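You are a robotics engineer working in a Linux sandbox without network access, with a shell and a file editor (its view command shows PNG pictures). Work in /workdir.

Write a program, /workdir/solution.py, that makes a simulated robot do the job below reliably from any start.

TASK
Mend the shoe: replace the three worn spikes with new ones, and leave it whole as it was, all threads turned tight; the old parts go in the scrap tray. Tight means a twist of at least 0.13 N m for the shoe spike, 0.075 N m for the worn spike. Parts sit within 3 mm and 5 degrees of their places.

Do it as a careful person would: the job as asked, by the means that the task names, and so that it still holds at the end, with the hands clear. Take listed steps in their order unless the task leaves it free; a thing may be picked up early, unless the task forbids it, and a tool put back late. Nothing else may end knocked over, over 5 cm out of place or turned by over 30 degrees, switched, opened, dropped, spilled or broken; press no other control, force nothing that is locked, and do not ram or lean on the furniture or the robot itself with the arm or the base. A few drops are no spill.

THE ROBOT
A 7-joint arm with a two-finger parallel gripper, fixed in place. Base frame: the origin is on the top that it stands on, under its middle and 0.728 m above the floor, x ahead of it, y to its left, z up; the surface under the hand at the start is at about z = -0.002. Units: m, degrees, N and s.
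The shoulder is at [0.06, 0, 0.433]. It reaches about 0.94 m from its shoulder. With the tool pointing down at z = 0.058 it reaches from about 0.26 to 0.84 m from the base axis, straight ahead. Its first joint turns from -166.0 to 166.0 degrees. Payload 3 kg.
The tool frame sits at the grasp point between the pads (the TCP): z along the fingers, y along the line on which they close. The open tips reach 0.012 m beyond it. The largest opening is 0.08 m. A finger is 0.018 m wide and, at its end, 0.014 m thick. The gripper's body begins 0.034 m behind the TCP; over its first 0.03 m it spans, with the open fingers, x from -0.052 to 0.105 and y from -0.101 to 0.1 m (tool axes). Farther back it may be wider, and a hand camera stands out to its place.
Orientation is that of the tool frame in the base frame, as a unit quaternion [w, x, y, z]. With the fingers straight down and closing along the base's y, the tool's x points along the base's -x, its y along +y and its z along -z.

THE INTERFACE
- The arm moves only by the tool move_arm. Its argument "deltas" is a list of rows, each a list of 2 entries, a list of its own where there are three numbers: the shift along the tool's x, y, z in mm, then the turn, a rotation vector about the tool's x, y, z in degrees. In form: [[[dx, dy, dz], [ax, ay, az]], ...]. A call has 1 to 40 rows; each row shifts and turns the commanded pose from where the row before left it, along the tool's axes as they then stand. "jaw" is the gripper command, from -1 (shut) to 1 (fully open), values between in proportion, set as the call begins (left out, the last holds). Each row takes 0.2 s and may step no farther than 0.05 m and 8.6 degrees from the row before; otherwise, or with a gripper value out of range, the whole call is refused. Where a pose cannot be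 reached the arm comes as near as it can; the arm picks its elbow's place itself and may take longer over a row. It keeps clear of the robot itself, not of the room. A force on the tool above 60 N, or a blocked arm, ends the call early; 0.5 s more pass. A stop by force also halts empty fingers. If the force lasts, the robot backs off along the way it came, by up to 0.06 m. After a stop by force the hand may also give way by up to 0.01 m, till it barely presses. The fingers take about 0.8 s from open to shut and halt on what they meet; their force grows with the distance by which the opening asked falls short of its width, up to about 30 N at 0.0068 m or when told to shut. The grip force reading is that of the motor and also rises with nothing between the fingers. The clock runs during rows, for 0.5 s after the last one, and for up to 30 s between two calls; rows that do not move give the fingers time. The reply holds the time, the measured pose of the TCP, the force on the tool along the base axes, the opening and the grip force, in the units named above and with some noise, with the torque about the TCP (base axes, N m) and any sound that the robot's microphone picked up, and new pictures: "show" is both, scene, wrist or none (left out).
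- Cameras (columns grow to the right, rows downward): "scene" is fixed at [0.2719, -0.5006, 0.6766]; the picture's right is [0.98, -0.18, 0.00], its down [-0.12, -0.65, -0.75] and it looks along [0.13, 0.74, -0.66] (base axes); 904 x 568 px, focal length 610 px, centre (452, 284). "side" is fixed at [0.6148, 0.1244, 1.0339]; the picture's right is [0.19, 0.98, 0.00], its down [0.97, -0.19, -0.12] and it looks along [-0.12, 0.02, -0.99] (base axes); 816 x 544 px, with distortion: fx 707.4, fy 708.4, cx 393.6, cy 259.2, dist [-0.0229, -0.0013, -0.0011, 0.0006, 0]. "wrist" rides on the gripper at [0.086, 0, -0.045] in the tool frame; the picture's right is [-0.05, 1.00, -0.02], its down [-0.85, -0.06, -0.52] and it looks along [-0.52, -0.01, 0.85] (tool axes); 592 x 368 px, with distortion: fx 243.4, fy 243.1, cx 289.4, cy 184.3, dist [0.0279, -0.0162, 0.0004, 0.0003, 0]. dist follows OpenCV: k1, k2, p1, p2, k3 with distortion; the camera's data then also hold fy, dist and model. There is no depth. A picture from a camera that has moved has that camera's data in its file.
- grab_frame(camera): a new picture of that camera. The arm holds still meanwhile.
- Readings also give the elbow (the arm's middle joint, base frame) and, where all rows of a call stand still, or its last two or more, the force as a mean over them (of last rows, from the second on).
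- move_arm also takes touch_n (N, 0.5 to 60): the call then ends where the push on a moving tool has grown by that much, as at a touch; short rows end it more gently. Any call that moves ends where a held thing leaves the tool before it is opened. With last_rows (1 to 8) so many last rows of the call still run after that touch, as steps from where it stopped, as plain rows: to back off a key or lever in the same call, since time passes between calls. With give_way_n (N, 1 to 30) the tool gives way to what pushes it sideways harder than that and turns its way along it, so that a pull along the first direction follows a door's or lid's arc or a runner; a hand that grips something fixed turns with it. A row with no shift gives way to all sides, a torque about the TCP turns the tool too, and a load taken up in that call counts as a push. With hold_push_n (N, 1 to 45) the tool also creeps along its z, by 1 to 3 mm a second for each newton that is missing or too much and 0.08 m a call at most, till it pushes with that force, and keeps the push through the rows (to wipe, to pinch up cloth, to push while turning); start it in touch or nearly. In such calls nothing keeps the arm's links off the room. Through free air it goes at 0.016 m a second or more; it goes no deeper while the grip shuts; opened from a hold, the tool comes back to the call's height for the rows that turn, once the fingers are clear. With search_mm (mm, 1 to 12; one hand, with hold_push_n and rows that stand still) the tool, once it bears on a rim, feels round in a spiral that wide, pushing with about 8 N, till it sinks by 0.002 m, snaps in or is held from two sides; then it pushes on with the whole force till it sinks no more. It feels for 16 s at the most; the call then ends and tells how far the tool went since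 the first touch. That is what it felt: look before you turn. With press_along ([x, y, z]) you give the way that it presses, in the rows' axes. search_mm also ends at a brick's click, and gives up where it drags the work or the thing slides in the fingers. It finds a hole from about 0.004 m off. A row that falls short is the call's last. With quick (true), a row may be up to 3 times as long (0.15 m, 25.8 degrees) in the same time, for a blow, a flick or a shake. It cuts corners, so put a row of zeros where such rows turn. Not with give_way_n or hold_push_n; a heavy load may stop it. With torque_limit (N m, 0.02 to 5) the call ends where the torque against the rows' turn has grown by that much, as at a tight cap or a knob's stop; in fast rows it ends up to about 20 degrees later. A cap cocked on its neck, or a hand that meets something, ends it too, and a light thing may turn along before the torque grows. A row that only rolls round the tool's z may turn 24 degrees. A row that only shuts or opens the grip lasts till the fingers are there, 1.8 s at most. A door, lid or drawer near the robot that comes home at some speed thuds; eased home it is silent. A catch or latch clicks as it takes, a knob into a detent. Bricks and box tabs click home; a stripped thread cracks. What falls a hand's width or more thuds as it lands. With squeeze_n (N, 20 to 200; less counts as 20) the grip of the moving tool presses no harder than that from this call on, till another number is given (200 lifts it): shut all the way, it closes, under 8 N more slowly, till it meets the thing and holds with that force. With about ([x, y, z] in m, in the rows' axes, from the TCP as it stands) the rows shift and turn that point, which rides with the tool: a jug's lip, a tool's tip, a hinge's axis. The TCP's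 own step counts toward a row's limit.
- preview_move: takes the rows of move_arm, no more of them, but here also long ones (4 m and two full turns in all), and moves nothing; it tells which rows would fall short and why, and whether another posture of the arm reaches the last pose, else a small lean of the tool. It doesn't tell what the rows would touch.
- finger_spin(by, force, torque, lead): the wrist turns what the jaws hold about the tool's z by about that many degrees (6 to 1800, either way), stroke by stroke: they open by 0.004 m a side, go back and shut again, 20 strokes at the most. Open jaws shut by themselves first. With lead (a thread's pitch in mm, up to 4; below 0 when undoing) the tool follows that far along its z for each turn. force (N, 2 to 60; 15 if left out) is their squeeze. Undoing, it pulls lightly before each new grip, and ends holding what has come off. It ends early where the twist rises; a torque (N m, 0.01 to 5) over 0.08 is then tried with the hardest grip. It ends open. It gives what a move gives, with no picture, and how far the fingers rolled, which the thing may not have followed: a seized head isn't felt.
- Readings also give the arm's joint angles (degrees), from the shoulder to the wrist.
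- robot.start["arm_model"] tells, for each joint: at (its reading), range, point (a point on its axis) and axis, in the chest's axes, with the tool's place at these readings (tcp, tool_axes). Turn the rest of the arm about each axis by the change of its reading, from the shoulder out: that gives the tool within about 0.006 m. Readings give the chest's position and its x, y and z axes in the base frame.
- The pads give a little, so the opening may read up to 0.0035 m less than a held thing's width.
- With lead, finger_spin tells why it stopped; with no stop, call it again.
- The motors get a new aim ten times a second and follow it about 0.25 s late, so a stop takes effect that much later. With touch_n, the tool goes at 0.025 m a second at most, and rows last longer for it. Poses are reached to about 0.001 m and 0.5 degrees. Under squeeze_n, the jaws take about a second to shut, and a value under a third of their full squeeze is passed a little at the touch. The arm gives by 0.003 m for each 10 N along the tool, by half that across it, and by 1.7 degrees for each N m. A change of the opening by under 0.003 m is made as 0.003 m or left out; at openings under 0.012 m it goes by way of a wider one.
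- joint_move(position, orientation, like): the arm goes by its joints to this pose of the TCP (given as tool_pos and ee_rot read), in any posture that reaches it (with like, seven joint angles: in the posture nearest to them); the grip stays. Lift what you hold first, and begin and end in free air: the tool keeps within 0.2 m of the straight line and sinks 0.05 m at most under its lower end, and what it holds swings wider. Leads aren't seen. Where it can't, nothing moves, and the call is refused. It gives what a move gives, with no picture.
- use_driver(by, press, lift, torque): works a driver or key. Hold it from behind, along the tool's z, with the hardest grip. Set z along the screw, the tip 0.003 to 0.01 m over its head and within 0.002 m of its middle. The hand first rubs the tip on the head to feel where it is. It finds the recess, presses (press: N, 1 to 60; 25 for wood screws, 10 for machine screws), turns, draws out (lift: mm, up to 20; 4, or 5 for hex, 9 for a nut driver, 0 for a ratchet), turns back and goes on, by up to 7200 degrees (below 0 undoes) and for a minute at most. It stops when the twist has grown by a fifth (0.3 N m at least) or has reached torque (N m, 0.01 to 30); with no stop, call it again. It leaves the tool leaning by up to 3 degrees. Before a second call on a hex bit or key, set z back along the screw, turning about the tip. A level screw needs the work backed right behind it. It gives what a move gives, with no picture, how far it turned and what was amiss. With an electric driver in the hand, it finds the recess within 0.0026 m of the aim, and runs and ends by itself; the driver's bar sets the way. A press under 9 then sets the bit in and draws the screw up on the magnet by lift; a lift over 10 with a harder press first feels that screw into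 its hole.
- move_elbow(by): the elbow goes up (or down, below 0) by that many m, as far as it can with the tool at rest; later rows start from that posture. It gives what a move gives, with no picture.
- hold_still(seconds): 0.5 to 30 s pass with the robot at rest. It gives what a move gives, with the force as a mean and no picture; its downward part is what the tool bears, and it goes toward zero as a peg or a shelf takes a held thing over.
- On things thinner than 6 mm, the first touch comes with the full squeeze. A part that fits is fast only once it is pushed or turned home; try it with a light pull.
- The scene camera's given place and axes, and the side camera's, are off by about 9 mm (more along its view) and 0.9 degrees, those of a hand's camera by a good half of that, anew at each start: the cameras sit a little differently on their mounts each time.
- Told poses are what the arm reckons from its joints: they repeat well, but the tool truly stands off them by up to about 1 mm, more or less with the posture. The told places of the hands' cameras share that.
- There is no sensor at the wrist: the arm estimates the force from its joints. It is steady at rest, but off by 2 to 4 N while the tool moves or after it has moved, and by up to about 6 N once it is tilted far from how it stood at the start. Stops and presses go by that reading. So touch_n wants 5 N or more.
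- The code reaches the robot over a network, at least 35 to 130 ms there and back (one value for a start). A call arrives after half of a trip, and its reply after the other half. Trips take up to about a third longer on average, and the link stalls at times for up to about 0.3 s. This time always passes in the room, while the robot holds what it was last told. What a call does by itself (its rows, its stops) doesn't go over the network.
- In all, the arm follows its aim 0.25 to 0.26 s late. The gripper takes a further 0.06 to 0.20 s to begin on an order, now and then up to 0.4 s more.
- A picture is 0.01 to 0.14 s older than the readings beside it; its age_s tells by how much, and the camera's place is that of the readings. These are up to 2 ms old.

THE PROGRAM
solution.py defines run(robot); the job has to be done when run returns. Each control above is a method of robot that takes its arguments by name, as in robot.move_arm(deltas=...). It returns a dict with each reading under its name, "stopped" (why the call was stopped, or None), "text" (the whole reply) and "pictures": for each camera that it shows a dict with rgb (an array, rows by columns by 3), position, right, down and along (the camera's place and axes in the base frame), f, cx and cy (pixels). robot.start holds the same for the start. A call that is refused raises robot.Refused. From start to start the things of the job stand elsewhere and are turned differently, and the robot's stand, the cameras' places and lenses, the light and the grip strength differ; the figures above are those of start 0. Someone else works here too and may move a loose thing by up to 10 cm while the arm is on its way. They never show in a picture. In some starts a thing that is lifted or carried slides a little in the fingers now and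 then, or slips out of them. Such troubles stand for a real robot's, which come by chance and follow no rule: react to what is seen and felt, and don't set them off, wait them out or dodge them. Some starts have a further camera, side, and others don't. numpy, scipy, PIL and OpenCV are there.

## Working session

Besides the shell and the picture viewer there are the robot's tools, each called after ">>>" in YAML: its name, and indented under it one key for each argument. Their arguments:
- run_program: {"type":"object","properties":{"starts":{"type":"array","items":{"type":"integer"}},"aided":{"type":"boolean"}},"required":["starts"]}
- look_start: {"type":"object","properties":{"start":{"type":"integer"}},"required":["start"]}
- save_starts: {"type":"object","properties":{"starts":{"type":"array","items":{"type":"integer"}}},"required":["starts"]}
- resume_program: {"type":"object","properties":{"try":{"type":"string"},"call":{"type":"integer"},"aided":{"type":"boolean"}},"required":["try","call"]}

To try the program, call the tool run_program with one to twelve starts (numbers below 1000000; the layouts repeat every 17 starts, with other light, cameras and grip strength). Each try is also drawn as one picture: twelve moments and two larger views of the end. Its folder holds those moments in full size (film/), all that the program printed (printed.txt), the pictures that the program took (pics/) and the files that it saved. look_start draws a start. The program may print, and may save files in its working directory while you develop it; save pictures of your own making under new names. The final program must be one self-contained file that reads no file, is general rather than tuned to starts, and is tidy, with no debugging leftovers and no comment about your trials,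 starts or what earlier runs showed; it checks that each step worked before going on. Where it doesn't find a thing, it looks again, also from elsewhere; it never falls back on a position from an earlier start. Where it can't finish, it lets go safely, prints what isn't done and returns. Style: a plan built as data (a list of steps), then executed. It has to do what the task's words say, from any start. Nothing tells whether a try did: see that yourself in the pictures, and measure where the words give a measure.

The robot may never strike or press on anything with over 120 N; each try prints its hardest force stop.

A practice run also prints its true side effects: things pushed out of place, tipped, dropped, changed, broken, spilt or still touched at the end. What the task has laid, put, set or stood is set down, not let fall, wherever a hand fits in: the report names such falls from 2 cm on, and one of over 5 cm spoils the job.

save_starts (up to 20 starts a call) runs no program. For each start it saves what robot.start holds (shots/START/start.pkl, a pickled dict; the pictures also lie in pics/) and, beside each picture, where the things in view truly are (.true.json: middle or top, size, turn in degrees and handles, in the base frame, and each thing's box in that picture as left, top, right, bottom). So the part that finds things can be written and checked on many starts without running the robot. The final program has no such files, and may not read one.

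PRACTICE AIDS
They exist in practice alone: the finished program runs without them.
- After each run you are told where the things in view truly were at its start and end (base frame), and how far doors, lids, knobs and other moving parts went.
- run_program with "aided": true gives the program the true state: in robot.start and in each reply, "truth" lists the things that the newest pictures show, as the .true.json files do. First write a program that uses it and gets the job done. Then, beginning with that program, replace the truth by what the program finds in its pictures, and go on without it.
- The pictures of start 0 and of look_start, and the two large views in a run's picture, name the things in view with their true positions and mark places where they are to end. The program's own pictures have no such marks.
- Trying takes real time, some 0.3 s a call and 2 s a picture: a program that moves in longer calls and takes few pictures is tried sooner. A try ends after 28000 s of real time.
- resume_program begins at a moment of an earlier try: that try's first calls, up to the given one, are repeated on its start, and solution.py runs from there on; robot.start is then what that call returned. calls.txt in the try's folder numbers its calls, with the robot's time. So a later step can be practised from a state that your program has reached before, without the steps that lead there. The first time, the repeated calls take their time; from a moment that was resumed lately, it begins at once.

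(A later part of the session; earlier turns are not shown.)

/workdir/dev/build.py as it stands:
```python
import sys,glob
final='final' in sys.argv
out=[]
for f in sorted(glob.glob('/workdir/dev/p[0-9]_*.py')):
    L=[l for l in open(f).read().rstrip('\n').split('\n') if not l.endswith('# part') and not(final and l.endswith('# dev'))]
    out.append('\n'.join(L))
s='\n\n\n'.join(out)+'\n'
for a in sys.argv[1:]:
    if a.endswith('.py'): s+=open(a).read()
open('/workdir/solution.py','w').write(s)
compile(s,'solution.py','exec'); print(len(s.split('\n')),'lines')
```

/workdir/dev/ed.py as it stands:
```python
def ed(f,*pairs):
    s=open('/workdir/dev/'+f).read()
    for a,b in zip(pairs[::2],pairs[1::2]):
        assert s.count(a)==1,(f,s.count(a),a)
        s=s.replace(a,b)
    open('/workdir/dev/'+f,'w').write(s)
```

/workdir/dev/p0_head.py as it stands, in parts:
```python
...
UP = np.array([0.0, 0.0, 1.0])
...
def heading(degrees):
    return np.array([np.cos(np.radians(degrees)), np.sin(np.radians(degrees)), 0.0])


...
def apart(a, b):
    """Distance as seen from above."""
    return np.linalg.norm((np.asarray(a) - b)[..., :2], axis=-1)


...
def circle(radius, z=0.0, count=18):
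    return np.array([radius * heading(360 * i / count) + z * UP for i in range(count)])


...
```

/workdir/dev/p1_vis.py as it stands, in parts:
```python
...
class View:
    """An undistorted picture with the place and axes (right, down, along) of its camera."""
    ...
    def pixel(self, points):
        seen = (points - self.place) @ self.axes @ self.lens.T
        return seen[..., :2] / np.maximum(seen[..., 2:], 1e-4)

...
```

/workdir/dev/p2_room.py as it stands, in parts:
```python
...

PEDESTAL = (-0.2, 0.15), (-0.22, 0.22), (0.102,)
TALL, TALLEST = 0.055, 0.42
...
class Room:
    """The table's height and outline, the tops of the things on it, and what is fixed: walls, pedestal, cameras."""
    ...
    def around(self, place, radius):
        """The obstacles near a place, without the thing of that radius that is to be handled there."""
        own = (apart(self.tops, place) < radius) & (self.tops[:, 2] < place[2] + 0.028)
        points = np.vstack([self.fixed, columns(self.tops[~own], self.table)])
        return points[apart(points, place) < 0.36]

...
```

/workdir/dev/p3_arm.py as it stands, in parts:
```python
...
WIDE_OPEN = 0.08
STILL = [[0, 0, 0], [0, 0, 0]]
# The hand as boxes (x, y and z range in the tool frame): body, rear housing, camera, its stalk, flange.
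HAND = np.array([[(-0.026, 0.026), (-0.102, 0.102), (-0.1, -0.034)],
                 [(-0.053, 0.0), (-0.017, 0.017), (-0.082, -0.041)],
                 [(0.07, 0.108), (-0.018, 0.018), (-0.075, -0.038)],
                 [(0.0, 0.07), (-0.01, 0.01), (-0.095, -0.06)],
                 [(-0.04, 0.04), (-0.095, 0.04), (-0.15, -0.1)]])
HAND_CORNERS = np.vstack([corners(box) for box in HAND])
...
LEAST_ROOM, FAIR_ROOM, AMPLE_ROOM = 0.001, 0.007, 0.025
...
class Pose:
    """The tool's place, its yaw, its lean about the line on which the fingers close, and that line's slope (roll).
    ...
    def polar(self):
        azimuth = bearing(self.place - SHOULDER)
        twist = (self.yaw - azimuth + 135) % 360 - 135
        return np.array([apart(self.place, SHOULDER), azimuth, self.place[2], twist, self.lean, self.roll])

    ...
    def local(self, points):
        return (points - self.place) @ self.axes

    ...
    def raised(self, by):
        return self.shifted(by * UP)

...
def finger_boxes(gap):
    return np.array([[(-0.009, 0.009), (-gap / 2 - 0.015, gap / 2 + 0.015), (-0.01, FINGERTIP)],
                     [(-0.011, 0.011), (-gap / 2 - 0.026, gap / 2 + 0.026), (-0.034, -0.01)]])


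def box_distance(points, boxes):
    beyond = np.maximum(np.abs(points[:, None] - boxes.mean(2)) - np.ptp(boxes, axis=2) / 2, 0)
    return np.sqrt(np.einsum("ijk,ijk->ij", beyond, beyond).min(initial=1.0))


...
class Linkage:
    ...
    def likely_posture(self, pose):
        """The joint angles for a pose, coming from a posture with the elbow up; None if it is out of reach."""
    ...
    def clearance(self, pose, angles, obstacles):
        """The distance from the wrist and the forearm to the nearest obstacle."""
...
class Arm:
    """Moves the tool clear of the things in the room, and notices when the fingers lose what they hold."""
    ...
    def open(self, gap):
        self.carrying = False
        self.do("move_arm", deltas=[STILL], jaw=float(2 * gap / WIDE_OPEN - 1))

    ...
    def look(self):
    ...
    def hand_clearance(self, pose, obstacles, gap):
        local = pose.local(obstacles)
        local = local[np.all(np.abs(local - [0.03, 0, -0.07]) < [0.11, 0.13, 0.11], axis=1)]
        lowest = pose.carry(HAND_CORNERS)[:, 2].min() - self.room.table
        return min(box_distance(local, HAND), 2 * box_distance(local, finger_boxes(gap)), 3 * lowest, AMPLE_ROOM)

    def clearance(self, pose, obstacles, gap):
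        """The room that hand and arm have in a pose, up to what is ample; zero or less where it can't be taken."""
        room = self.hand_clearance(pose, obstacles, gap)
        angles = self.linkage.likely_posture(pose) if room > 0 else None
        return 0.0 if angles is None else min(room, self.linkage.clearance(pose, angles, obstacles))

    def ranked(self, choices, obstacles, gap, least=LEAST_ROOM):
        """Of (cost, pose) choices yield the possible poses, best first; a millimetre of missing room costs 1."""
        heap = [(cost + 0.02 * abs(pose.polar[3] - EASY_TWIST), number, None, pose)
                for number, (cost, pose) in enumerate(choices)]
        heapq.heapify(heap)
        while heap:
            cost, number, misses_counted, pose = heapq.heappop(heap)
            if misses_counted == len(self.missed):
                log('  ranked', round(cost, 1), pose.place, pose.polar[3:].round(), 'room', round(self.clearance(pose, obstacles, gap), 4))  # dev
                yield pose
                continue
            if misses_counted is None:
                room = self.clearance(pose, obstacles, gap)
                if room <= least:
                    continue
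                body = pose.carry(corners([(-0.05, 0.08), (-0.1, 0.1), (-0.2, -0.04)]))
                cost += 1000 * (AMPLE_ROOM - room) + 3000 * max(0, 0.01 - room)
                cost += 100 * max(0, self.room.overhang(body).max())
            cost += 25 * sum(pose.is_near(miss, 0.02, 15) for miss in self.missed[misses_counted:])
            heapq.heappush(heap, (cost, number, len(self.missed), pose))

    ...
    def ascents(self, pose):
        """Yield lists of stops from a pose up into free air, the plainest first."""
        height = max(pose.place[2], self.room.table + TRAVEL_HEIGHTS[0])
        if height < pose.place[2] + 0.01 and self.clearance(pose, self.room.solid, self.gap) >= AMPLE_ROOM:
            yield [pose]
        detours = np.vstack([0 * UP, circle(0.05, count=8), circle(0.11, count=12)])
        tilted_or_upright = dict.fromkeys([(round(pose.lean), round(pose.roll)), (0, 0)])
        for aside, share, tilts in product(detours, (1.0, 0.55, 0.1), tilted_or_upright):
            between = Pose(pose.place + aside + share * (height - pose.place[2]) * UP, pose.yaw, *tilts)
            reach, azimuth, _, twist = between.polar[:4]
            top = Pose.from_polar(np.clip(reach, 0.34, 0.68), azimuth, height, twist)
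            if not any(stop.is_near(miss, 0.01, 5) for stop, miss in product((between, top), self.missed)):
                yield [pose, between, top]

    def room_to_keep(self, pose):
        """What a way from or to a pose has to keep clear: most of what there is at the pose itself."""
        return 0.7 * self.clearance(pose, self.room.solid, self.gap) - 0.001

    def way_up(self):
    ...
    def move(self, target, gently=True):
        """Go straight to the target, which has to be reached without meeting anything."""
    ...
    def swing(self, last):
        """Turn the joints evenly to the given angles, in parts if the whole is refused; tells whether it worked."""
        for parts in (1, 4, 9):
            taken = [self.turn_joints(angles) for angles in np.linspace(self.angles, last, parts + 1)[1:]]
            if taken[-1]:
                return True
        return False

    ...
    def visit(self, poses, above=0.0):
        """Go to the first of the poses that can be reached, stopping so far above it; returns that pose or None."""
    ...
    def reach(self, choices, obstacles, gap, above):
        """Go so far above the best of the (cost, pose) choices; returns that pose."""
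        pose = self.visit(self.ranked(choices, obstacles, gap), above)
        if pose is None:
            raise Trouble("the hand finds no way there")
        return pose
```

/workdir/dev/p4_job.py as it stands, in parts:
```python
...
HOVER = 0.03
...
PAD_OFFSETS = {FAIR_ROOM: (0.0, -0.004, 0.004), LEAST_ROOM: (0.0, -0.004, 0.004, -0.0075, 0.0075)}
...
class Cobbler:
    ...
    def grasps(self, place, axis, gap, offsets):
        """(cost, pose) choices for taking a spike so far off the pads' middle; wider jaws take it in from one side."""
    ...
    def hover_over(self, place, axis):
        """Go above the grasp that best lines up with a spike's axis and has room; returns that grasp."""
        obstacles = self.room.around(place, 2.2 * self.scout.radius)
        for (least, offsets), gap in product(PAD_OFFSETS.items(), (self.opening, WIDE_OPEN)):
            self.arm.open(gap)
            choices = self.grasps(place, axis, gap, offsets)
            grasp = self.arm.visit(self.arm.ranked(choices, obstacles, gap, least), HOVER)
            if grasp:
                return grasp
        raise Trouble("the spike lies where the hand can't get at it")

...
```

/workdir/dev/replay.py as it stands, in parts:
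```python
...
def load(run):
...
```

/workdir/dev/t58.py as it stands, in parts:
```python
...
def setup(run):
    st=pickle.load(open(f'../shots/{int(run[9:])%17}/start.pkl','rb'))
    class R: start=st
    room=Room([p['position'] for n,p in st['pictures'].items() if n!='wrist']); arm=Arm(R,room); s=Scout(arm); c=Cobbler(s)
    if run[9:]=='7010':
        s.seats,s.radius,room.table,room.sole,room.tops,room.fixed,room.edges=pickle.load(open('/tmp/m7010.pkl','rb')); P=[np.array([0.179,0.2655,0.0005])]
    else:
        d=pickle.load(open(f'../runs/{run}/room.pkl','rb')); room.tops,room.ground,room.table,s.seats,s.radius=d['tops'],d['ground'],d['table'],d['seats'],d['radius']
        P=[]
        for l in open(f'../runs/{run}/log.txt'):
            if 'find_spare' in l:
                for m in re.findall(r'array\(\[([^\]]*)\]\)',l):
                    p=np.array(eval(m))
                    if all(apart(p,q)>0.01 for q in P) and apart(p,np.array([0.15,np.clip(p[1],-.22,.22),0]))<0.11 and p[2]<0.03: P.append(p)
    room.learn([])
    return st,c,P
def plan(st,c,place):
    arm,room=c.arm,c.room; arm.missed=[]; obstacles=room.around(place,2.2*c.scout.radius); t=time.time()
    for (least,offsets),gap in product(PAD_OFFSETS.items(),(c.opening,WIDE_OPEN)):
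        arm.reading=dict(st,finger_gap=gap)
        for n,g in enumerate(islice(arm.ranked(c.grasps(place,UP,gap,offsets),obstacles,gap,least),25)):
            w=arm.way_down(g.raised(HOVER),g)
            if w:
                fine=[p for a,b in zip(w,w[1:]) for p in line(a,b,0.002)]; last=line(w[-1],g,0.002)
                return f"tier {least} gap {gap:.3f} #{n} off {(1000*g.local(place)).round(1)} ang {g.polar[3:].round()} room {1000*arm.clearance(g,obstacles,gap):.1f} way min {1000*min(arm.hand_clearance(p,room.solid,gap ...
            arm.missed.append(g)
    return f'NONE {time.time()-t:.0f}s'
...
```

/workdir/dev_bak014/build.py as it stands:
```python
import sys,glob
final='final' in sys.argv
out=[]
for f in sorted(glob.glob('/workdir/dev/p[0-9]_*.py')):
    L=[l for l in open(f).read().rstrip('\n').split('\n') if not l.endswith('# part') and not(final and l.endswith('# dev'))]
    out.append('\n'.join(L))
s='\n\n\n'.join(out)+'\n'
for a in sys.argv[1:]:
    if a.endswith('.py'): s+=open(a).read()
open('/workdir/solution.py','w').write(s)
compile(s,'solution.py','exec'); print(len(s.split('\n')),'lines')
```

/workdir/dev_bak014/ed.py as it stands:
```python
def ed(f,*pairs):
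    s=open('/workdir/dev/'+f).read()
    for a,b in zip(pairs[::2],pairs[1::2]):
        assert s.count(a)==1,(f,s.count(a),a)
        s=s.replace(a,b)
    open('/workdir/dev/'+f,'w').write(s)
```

View /workdir/view/m.png

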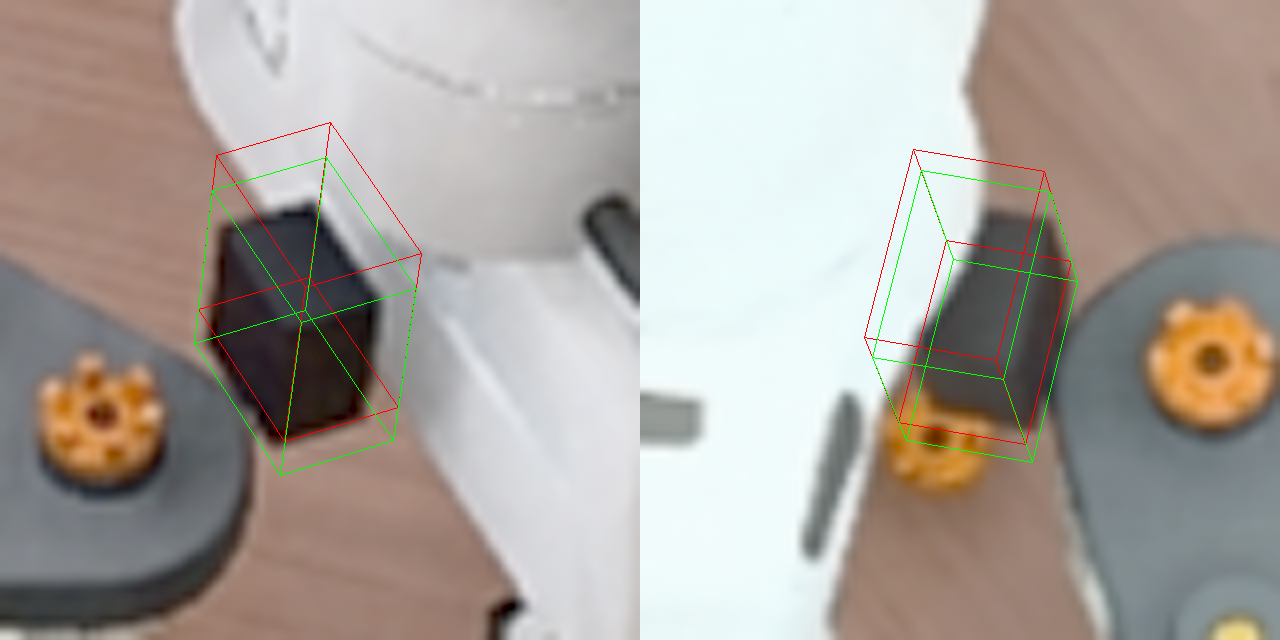

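```bash
cd /workdir/dev && cat > x_side.py <<'EOF'


def run(robot):
    robot.start["pictures"] = robot.grab_frame(camera="wrist")["pictures"]
    arm = Arm(robot, Room([]))
    arm.room.table = -0.01
    for place, yaw in (([0.33, 0.27], 139), ([0.44, 0.40], 139)):
        pose = Pose(np.array([*place, 0.125]), yaw, -50)
        print(arm.swing(arm.linkage.likely_posture(pose.raised(0.2))))
        arm.move(pose)
        arm.look()
        arm.move(pose.raised(0.2), gently=False)
EOF
cat > t59.py <<'EOF'
from replay import *
import sys
seats,radius,table,sole,tops,fixed,edges=pickle.load(open('/tmp/m7010.pkl','rb'))
ax=heading(49); toe=sole[(sole@ax).argmin()]; heel=sole[(sole@ax).argmax()]; out=[]
for f in sorted(glob.glob(sys.argv[1]+'/pics/*_wrist.png'))[-2:]:
    p=json.load(open(f[:-3]+'json')); p['rgb']=cv2.imread(f)[...,::-1]
    v=View(p,np.array([-4.3134,-3.0383,-4.6092,-2.8957,1.0016,2.5641])/1000)
    im=cv2.resize((255*(v.rgb[...,::-1]/255)**0.7).astype(np.uint8),None,fx=2,fy=2,interpolation=cv2.INTER_CUBIC)
    for e,sg in ((toe,1),(heel,-1)):
        for i,j in product(range(5),range(11)):
            q=v.pixel(e+sg*0.01*i*ax-0.01*j*UP)*2+0.5
            if np.abs(q).max()<3000: cv2.circle(im,tuple(map(int,q)),2,(0,0,255) if i==0 else (0,255,0),-1)
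    out.append(im[100:650])
cv2.imwrite('../view/profile.png',np.vstack(out)[::-1,::-1])
EOF
python build.py final x_side.py; ls -dt ../runs/* | head -4; ls /tmp/m7010.pkl
```

```text
1641 lines
../runs/040_start7010
../runs/038_start7010
../runs/037_start7010
../runs/037_start7011
/tmp/m7010.pkl
```

>>> resume_program:
  try: "037_start7010"
  call: 1

```text
start 7010: the program ran to its end; ended at 31 s after 11 calls; force stops 0; side effects: none; picture: runs/041_start7010/film.png
truly, at the start (base frame, m): shoe spike middle [0.199, 0.34, 0.141], turned -131.0 degrees; shoe spike middle [0.209, 0.396, 0.141], turned -131.0 degrees; shoe spike middle [0.073, 0.351, 0.0], turned -63.0 degrees; shoe spike middle [0.244, 0.433, 0.141], turned -131.0 degrees; shoe spike middle [0.034, 0.323, 0.0], turned -144.0 degrees; shoe spike middle [0.179, 0.266, 0.0], turned -146.0 degrees; shoe spike middle [0.369, 0.497, 0.141], turned -131.0 degrees; worn spike middle [0.331, 0.529, 0.141], turned -131.0 degrees; worn spike middle [0.253, 0.357, 0.141], turned -131.0 degrees; worn spike middle [0.285, 0.398, 0.141], turned -131.0 degrees; spike scrap top [0.414, 0.636, -0.004], turned -140.0 degrees
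truly, at the end (base frame, m): shoe spike middle [0.199, 0.34, 0.141], turned -131.0 degrees; shoe spike middle [0.209, 0.396, 0.141], turned -131.0 degrees; shoe spike middle [0.073, 0.351, 0.0], turned -63.0 degrees; shoe spike middle [0.244, 0.433, 0.141], turned -131.0 degrees; shoe spike middle [0.034, 0.323, 0.0], turned -144.0 degrees; shoe spike middle [0.179, 0.266, 0.0], turned -146.0 degrees; shoe spike middle [0.369, 0.497, 0.141], turned -131.0 degrees; worn spike middle [0.331, 0.529, 0.141], turned -131.0 degrees; worn spike middle [0.253, 0.357, 0.141], turned -131.0 degrees; worn spike middle [0.285, 0.398, 0.141], turned -131.0 degrees; spike scrap top [0.414, 0.636, -0.004], turned -140.0 degrees; scrap tray middle [0.414, 0.636, 0.004], turned -140.0 degrees
True
True
```

```bash
cd /workdir/dev; cp final_v4.py ../solution.py; R=$(ls -dt ../runs/* | head -1); ls $R/pics; PYTHONPATH=.:$PYTHONPATH python t59.py $R
```

```text
002_wrist.json
002_wrist.png
008_wrist.json
008_wrist.png
014_wrist.json
014_wrist.png
```

View /workdir/view/profile.png

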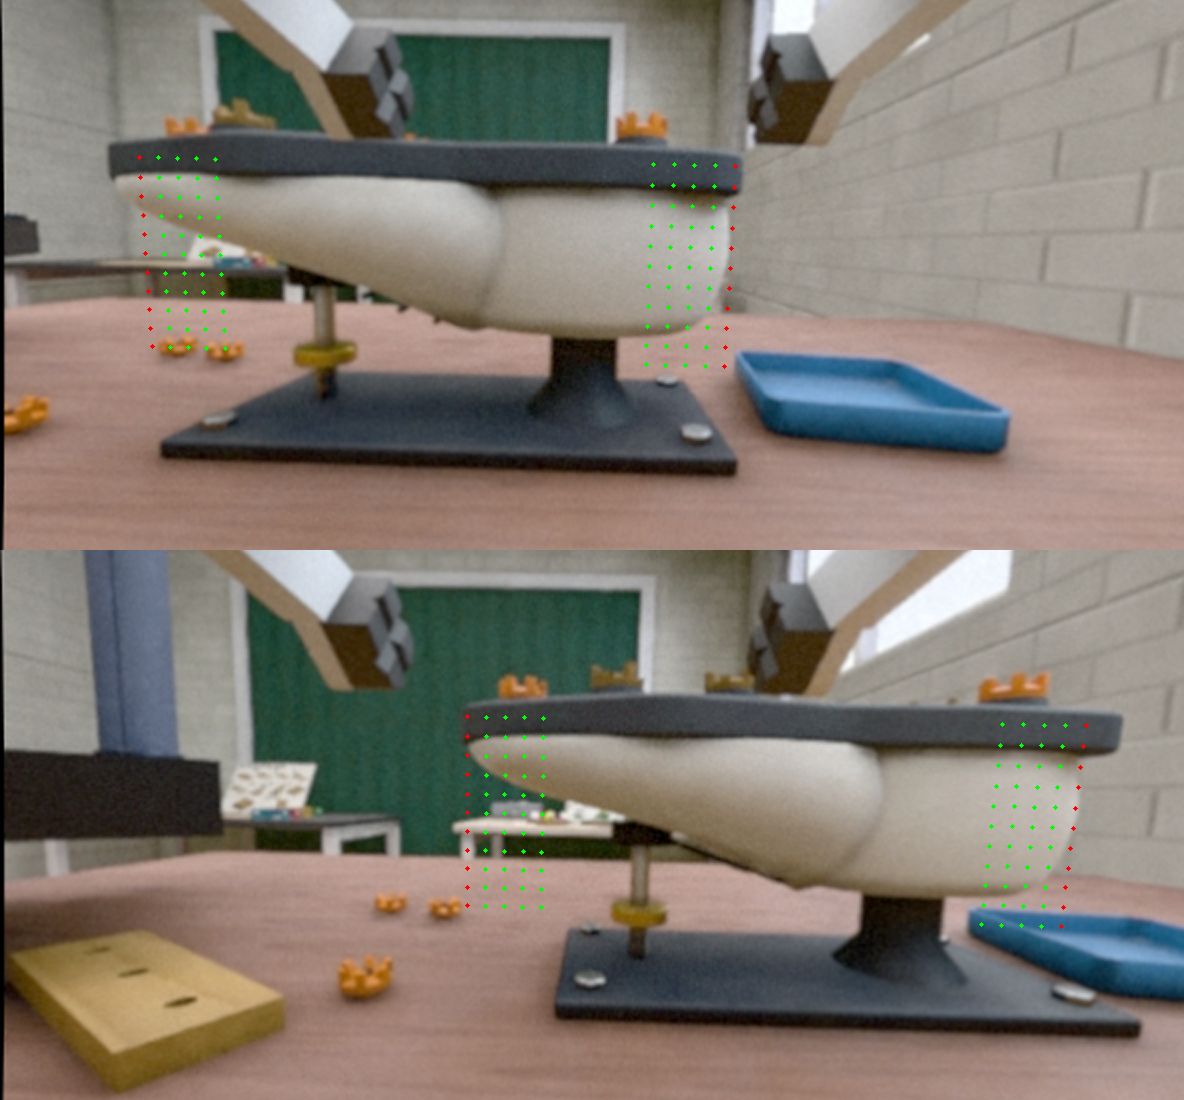

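```bash
cd /workdir/dev && cat > t60.py <<'EOF'
from t58 import *
for run in sys.argv[1:]:
    st,c,P=setup(run); arm,room=c.arm,c.room; place=P[0]; obs=room.around(place,2.2*c.scout.radius); obs=obs[apart(obs,place)<0.25]; R=[]
    for gap in (c.opening,WIDE_OPEN):
        for cost,g in c.grasps(place,UP,gap,PAD_OFFSETS[LEAST_ROOM]):
            h=arm.hand_clearance(g,obs,gap)
            if h>0: R.append((h,gap,g))
    print(run,len(R))
    for h,gap,g in sorted(R,key=lambda r:-r[0])[:9]:
        a=arm.linkage.likely_posture(g); n=len(room.fixed[apart(room.fixed,place)<0.25])
        f=lambda o:[round(1000*box_distance(g.local(o),b[None])) for b in np.vstack([HAND,finger_boxes(gap)])]
        print(f'{1000*h:.1f}',round(gap,3),(1000*g.local(place)).round()[:2],g.polar[3:5].round(),'ped',f(obs[:n]),'map',f(obs[n:]),None if a is None else (round(1000*arm.linkage.clearance(g,a,obs),1),a[[3,5]].round()))
EOF
export PYTHONPATH=.:$PYTHONPATH; timeout 500 python t60.py 037_start7010 030_start4001 024_start40
```

```text
037_start7010 19
2.7 0.08 [-0. 24.] [ 19. -15.] ped [3, 41, 16, 28, 3, 37, 31] map [3, 4, 12, 28, 13, 14, 14] (np.float64(19.9), array([145.,  22.]))
2.2 0.08 [-8. 24.] [20. -5.] ped [7, 46, 16, 29, 5, 32, 29] map [13, 2, 17, 30, 14, 8, 12] (np.float64(23.5), array([140.,  10.]))
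2.0 0.08 [-8. 24.] [15. -5.] ped [9, 45, 5, 22, 2, 34, 31] map [15, 3, 6, 23, 9, 6, 11] (np.float64(23.7), array([141.,  10.]))
1.7 0.08 [ 7. 24.] [ 19. -20.] ped [5, 41, 16, 28, 3, 43, 36] map [2, 5, 3, 28, 13, 21, 19] (np.float64(18.3), array([147.,  28.]))
1.6 0.08 [-4. 24.] [ 20. -10.] ped [2, 43, 16, 29, 3, 34, 30] map [7, 4, 17, 29, 13, 11, 12] (np.float64(23.4), array([142.,  16.]))
1.4 0.033 [-8.  0.] [31.  0.] ped [3, 39, 20, 23, 6, 26, 23] map [4, 1, 20, 25, 4, 12, 16] (np.float64(12.2), array([160., -25.]))
1.2 0.08 [-8. 24.] [25. -5.] ped [5, 47, 26, 37, 9, 30, 27] map [9, 1, 27, 37, 18, 10, 13] (np.float64(21.9), array([160., -31.]))
1.2 0.033 [-7.  0.] [21. -5.] ped [5, 36, 3, 14, 2, 30, 27] map [9, 1, 4, 14, 4, 10, 13] (np.float64(17.0), array([141.,  11.]))
1.2 0.08 [-4. 24.] [15. -5.] ped [12, 48, 6, 23, 2, 37, 34] map [19, 1, 8, 23, 10, 10, 13] (np.float64(22.1), array([140.,  10.]))
030_start4001 5
1.0 0.033 [ 0. -0.] [30. -5.] ped [2, 40, 19, 23, 4, 32, 29] map [2, 1, 19, 25, 3, 20, 22] (np.float64(15.0), array([160., -31.]))
0.8 0.033 [-4.  0.] [25. -5.] ped [5, 38, 12, 19, 4, 31, 28] map [5, 1, 10, 21, 2, 15, 17] (np.float64(18.8), array([141.,  11.]))
0.8 0.033 [-8.  0.] [26. -5.] ped [2, 35, 12, 19, 4, 28, 25] map [2, 1, 10, 21, 2, 12, 15] (np.float64(18.8), array([141.,  11.]))
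0.8 0.033 [-7.  0.] [26.  0.] ped [11, 40, 12, 19, 7, 29, 27] map [8, 1, 10, 21, 7, 12, 17] (np.float64(10.7), array([160., -25.]))
0.5 0.033 [-8. -0.] [31.  0.] ped [3, 39, 19, 23, 7, 26, 23] map [1, 3, 19, 25, 5, 13, 17] (np.float64(10.4), array([160., -24.]))
024_start40 13
3.7 0.08 [-8. 24.] [20. -5.] ped [8, 46, 15, 29, 5, 32, 30] map [11, 4, 11, 30, 6, 12, 16] (np.float64(24.2), array([160., -32.]))
2.1 0.08 [-0. 24.] [ 20. -15.] ped [2, 41, 16, 28, 2, 37, 32] map [4, 6, 13, 25, 4, 18, 18] (np.float64(20.6), array([145.,  22.]))
1.9 0.08 [ 8. 24.] [ 19. -20.] ped [4, 40, 16, 28, 2, 43, 37] map [2, 5, 5, 24, 3, 25, 23] (np.float64(18.9), array([147.,  28.]))
1.9 0.08 [-4. 24.] [ 20. -10.] ped [2, 43, 15, 28, 3, 35, 31] map [5, 5, 11, 27, 5, 15, 16] (np.float64(24.2), array([142.,  16.]))
1.8 0.08 [-7. 24.] [25. -5.] ped [6, 47, 26, 36, 9, 30, 28] map [8, 2, 21, 36, 11, 13, 16] (np.float64(22.3), array([160., -31.]))
1.6 0.08 [ 4. 24.] [ 19. -15.] ped [2, 43, 17, 29, 2, 41, 36] map [5, 2, 13, 27, 4, 22, 22] (np.float64(22.0), array([144.,  22.]))
1.1 0.08 [-0. 24.] [ 19. -10.] ped [6, 46, 15, 29, 4, 38, 35] map [9, 1, 12, 30, 5, 19, 20] (np.float64(25.9), array([142.,  16.]))
1.0 0.033 [-8. -0.] [26. -5.] ped [2, 35, 12, 19, 4, 28, 25] map [4, 1, 8, 20, 2, 13, 16] (np.float64(18.9), array([141.,  11.]))
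1.0 0.08 [-4. 24.] [15. -5.] ped [13, 47, 6, 23, 3, 37, 35] map [17, 1, 2, 23, 6, 15, 17] (np.float64(22.8), array([160., -32.]))
```

```bash
cd /workdir/dev && cat > /tmp/e.py <<'EOF'
from ed import ed
ed('p3_arm.py',
"[(-0.053, 0.0), (-0.017, 0.017), (-0.082, -0.041)],","[(-0.052, 0.0), (-0.016, 0.016), (-0.08, -0.042)],",
"                 [(-0.04, 0.04), (-0.095, 0.04), (-0.15, -0.1)]])","                 [(-0.04, 0.04), (-0.095, 0.025), (-0.15, -0.1)],\n                 [(-0.028, 0.028), (0.0, 0.04), (-0.15, -0.1)]])",
"body, rear housing, camera, its stalk, flange.","body, rear housing, camera, its stalk, flange (two).",
"""    def ranked(self, choices, obstacles, gap, least=LEAST_ROOM):
        \"\"\"Of (cost, pose) choices yield the possible poses, best first; a millimetre of missing room costs 1.\"\"\"
""","""    def ranked(self, choices, obstacles, gap, above, least=LEAST_ROOM):
        \"\"\"Of (cost, pose) choices yield the poses that can be taken from so far above, best first.

        A millimetre of missing room costs 1.
        \"\"\"
""",
"""                room = self.clearance(pose, obstacles, gap)
                if room <= least:
""","""                room = self.clearance(pose, obstacles, gap)
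                if least < room < AMPLE_ROOM:
                    room = min(room, *(self.hand_clearance(pose.raised(z), obstacles, gap) for z in (above / 2, above)))
                if room <= least:
""",
"self.visit(self.ranked(choices, obstacles, gap), above)","self.visit(self.ranked(choices, obstacles, gap, above), above)",
"        return 0.7 * self.clearance(pose, self.room.solid, self.gap) - 0.001\n","        room = self.clearance(pose, self.room.solid, self.gap)\n        return 0.7 * room if room > 0 else room - 0.001\n",
"np.vstack([0 * UP, circle(0.05, count=8), circle(0.11, count=12)])","np.vstack([0 * UP, circle(0.02, count=8), circle(0.05, count=8), circle(0.11, count=12)])")
ed('p4_job.py',"self.arm.ranked(choices, obstacles, gap, least)","self.arm.ranked(choices, obstacles, gap, HOVER, least)")
ed('p2_room.py',"(-0.22, 0.22), (0.102,)","(-0.218, 0.218), (0.102,)")
EOF
export PYTHONPATH=.:$PYTHONPATH OMP_NUM_THREADS=1; grep -q "flange (two)" p3_arm.py || python /tmp/e.py; (timeout 500 python t58.py 037_start7010 024_start40 030_start3015 030_start4001 > /tmp/a.txt 2>&1 &  timeout 500 python t58.py 028_start48 030_start3006 030_start4009 031_start4009 033_start5114 > /tmp/b.txt 2>&1; wait); cat /tmp/a.txt /tmp/b.txt; grep -m4 -E "find_spare" ../runs/030_start4005/log.txt | cut -c1-200; grep -h "ranked" ../runs/030_start4005/log.txt | awk '$NF<0.012' | head -5
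```

```text
037_start7010 [0.179 0.266 0.   ] tier 0.007 gap 0.080 #2 off [-4.  23.5  7.5] ang [ 20. -10.   0.] room 1.6 way min 3.4 last 1.5 21s
024_start40 [0.178 0.266 0.002] tier 0.007 gap 0.080 #0 off [-4.  23.6  7.5] ang [15. -5.  0.] room 2.0 way min 2.0 last 1.2 9s
030_start3015 [0.179 0.266 0.002] tier 0.007 gap 0.033 #3 off [-0.  -0.   7.5] ang [ 25. -10.   0.] room 1.3 way min 1.3 last 1.3 14s
030_start4001 [0.179 0.266 0.002] tier 0.007 gap 0.033 #2 off [-0.   0.   7.5] ang [ 25. -10.   0.] room 1.4 way min 1.8 last 1.4 12s
028_start48 [0.17  0.309 0.006] tier 0.007 gap 0.031 #0 off [-1.3  0.   9. ] ang [79. 40.  0.] room 4.6 way min 5.1 last 4.6 3s
030_start3006 [0.172 0.309 0.007] tier 0.007 gap 0.030 #0 off [-1.3  0.   9. ] ang [79. 40.  0.] room 4.1 way min 4.7 last 4.1 3s
030_start4009 [0.171 0.309 0.006] tier 0.007 gap 0.031 #0 off [-2.1 -0.   9.6] ang [74. 45.  0.] room 5.6 way min 5.6 last 5.0 3s
031_start4009 [0.17  0.309 0.005] tier 0.007 gap 0.030 #0 off [-2.  -0.  10.4] ang [79. 35.  0.] room 4.3 way min 4.0 last 4.3 3s
 321.7  115 find_spare [0.54   0.4271 0.0041] [(array([0.5407, 0.4268, 0.0032]), 4), (array([0.5786, 0.3018, 0.1287]), 3)]
 583.5  134 find_spare [0.4876 0.0275 0.0047] [(array([0.487 , 0.0272, 0.0023]), 6), (array([0.2705, 0.2141, 0.0033]), 4)]
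 830.6  150 find_spare [0.2718 0.2138 0.0044] [(array([0.2717, 0.2145, 0.0019]), 4)]
 919.8  180 find_spare [0.5092 0.4836 0.0043] [(array([0.5083, 0.4841, 0.0035]), 6)]
 839.4  157   ranked 47.5 [0.2797 0.1916 0.0113] [-16. -20.   0.] room 0.0089
 839.4  158   ranked 62.1 [0.2669 0.2392 0.0117] [-54. -25.   0.] room 0.0092
 839.4  159   ranked 87.3 [0.2768 0.1902 0.0109] [-16. -15.   0.] room 0.0074
 839.4  159   ranked 113.5 [0.2763 0.19   0.0113] [-16. -20.   0.] room 0.008
 847.9  164   ranked 64.9 [0.2695 0.2132 0.0113] [-15. -20.   0.] room 0.0049
```

>>> save_starts:
  starts: [6007,5106,6015,7014]

```text
shots/6007: start.pkl, pics/000_scene.true.json, pics/000_wrist.true.json, pics/000_side.true.json
shots/5106: start.pkl, pics/000_scene.true.json, pics/000_wrist.true.json, pics/000_side.true.json
shots/6015: start.pkl, pics/000_scene.true.json, pics/000_wrist.true.json, pics/000_side.true.json
shots/7014: start.pkl, pics/000_scene.true.json, pics/000_wrist.true.json, pics/000_side.true.json
```

```bash
cd /workdir/dev && md5sum ../solution.py final_v4.py && sed -i 's/obstacles,gap,least),25)/obstacles,gap,HOVER,least),25)/; s/<0.11 and p\[2\]/<0.13 and p[2]/' t58.py; export PYTHONPATH=.:$PYTHONPATH OMP_NUM_THREADS=1; (timeout 500 python t58.py 037_start7010 024_start40 030_start3015 030_start4001 > /tmp/a.txt 2>&1 &  timeout 500 python t58.py 028_start48 030_start3006 030_start4009 031_start4009 030_start4005 > /tmp/b.txt 2>&1; wait); cat /tmp/a.txt /tmp/b.txt
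```

```text
80d07e33f44f052298e51dfc432ba717  ../solution.py
80d07e33f44f052298e51dfc432ba717  final_v4.py
037_start7010 [0.179 0.266 0.   ] tier 0.001 gap 0.080 #4 off [-7.5 23.5  7.5] ang [15.  0.  0.] room 1.7 way min 1.7 last 1.7 60s
024_start40 [0.178 0.266 0.002] tier 0.001 gap 0.080 #0 off [-7.5 23.6  7.5] ang [20. -5.  0.] room 4.7 way min 4.6 last 3.9 26s
030_start3015 [0.179 0.266 0.002] tier 0.001 gap 0.033 #5 off [-0.  -0.   7.5] ang [ 25. -10.   0.] room 1.3 way min 1.3 last 1.3 33s
030_start4001 [0.179 0.266 0.002] tier 0.001 gap 0.033 #2 off [-0.   0.   7.5] ang [ 25. -10.   0.] room 1.4 way min 1.8 last 1.4 23s
030_start4001 [0.265 0.252 0.   ] tier 0.007 gap 0.033 #0 off [ 0.  -0.   7.5] ang [85. -5.  0.] room 23.1 way min 20.2 last 22.4 1s
028_start48 [0.17  0.309 0.006] tier 0.007 gap 0.080 #0 off [ 0.  24.7  7.5] ang [166.  15.   0.] room 8.7 way min 8.7 last 8.7 8s
030_start3006 [0.172 0.309 0.007] tier 0.007 gap 0.080 #1 off [ -4.  -24.8   7.5] ang [-29. -10.   0.] room 7.7 way min 5.1 last 7.2 9s
030_start4009 [0.171 0.309 0.006] tier 0.007 gap 0.080 #1 off [-0.3 24.6  8.2] ang [171.  20.   0.] room 8.5 way min 8.5 last 8.5 11s
031_start4009 [0.17  0.309 0.005] tier 0.007 gap 0.080 #0 off [-0.4 24.8  8.9] ang [166.  15.   0.] room 8.7 way min 8.7 last 8.7 8s
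030_start4005 [0.27  0.214 0.003] tier 0.001 gap 0.032 #0 off [ 0.3 -0.   8.4] ang [ 15. -20.   0.] room 2.8 way min 2.8 last 2.8 17s
```

```bash
cd /workdir/dev && cat > /tmp/e.py <<'EOF'
from ed import ed
ed('p3_arm.py',"        room = self.clearance(pose, self.room.solid, self.gap)\n        return 0.7 * room if room > 0 else room - 0.001\n","        room = self.clearance(pose, self.room.solid, self.gap)\n        return room - 0.3 * abs(room)\n")
EOF
grep -q "room - 0.3 \* abs" p3_arm.py || PYTHONPATH=.:$PYTHONPATH python /tmp/e.py; sed -n 545,590p p4_job.py | cut -c1-200; python build.py
```

```text
def attempt(robot, step):
    """Try a step until it works; tells whether it did."""
    for _ in range(ATTEMPTS):
        try:
            log('STEP', step.label)  # dev
            step.action()
            return True
        except (*MISHAPS, robot.Refused) as trouble:
            if not isinstance(trouble, Trouble): log('TROUBLE EXC', traceback.format_exc())  # dev
            log('TROUBLE', step.label, trouble); DEV['troubles'] = DEV.get('troubles', 0) + 1  # dev
            if DEV['file']: continue  # dev
            print(f"{step.label}: {trouble}")
    return False


def run(robot):
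    cameras = [picture["position"] for name, picture in robot.start["pictures"].items() if name != "wrist"]
    scout = Scout(Arm(robot, Room(cameras)))
    cobbler = Cobbler(scout)
    DEV['scout'] = scout  # dev
    if not attempt(robot, Step("look the work over", scout.survey)):
        cobbler.let_go()
        print("Not done: no spike was replaced.")
        return
    undone = []
    for step in make_plan(scout, cobbler):
        if step.needs in undone or not attempt(robot, step):
            undone.append(step)
            cobbler.let_go()
    cobbler.let_go()
    print("Not done: " + "; ".join(step.label for step in undone) if undone else "The shoe is mended.")
job = run  # dev
def run(robot):  # dev
    DEV.update(file=open('log.txt', 'w'), pics=[], clock=0, troubles=0); t0 = time.time()  # dev
    try: job(robot)  # dev
    except Exception: log(traceback.format_exc()); print(traceback.format_exc()[-60:])  # dev
    s = DEV['scout']; pickle.dump(DEV['pics'], open('pics.pkl', 'wb')); pickle.dump(dict(tops=s.room.tops, ground=s.room.ground, table=s.room.table, seats=s.seats, radius=s.radius, mount=s.arm.mount),
    print('clock', round(DEV['clock']), 'cpu', round(time.process_time()), 'real', round(time.time() - t0), 'pics', len(DEV['pics']))  # dev
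1685 lines
```

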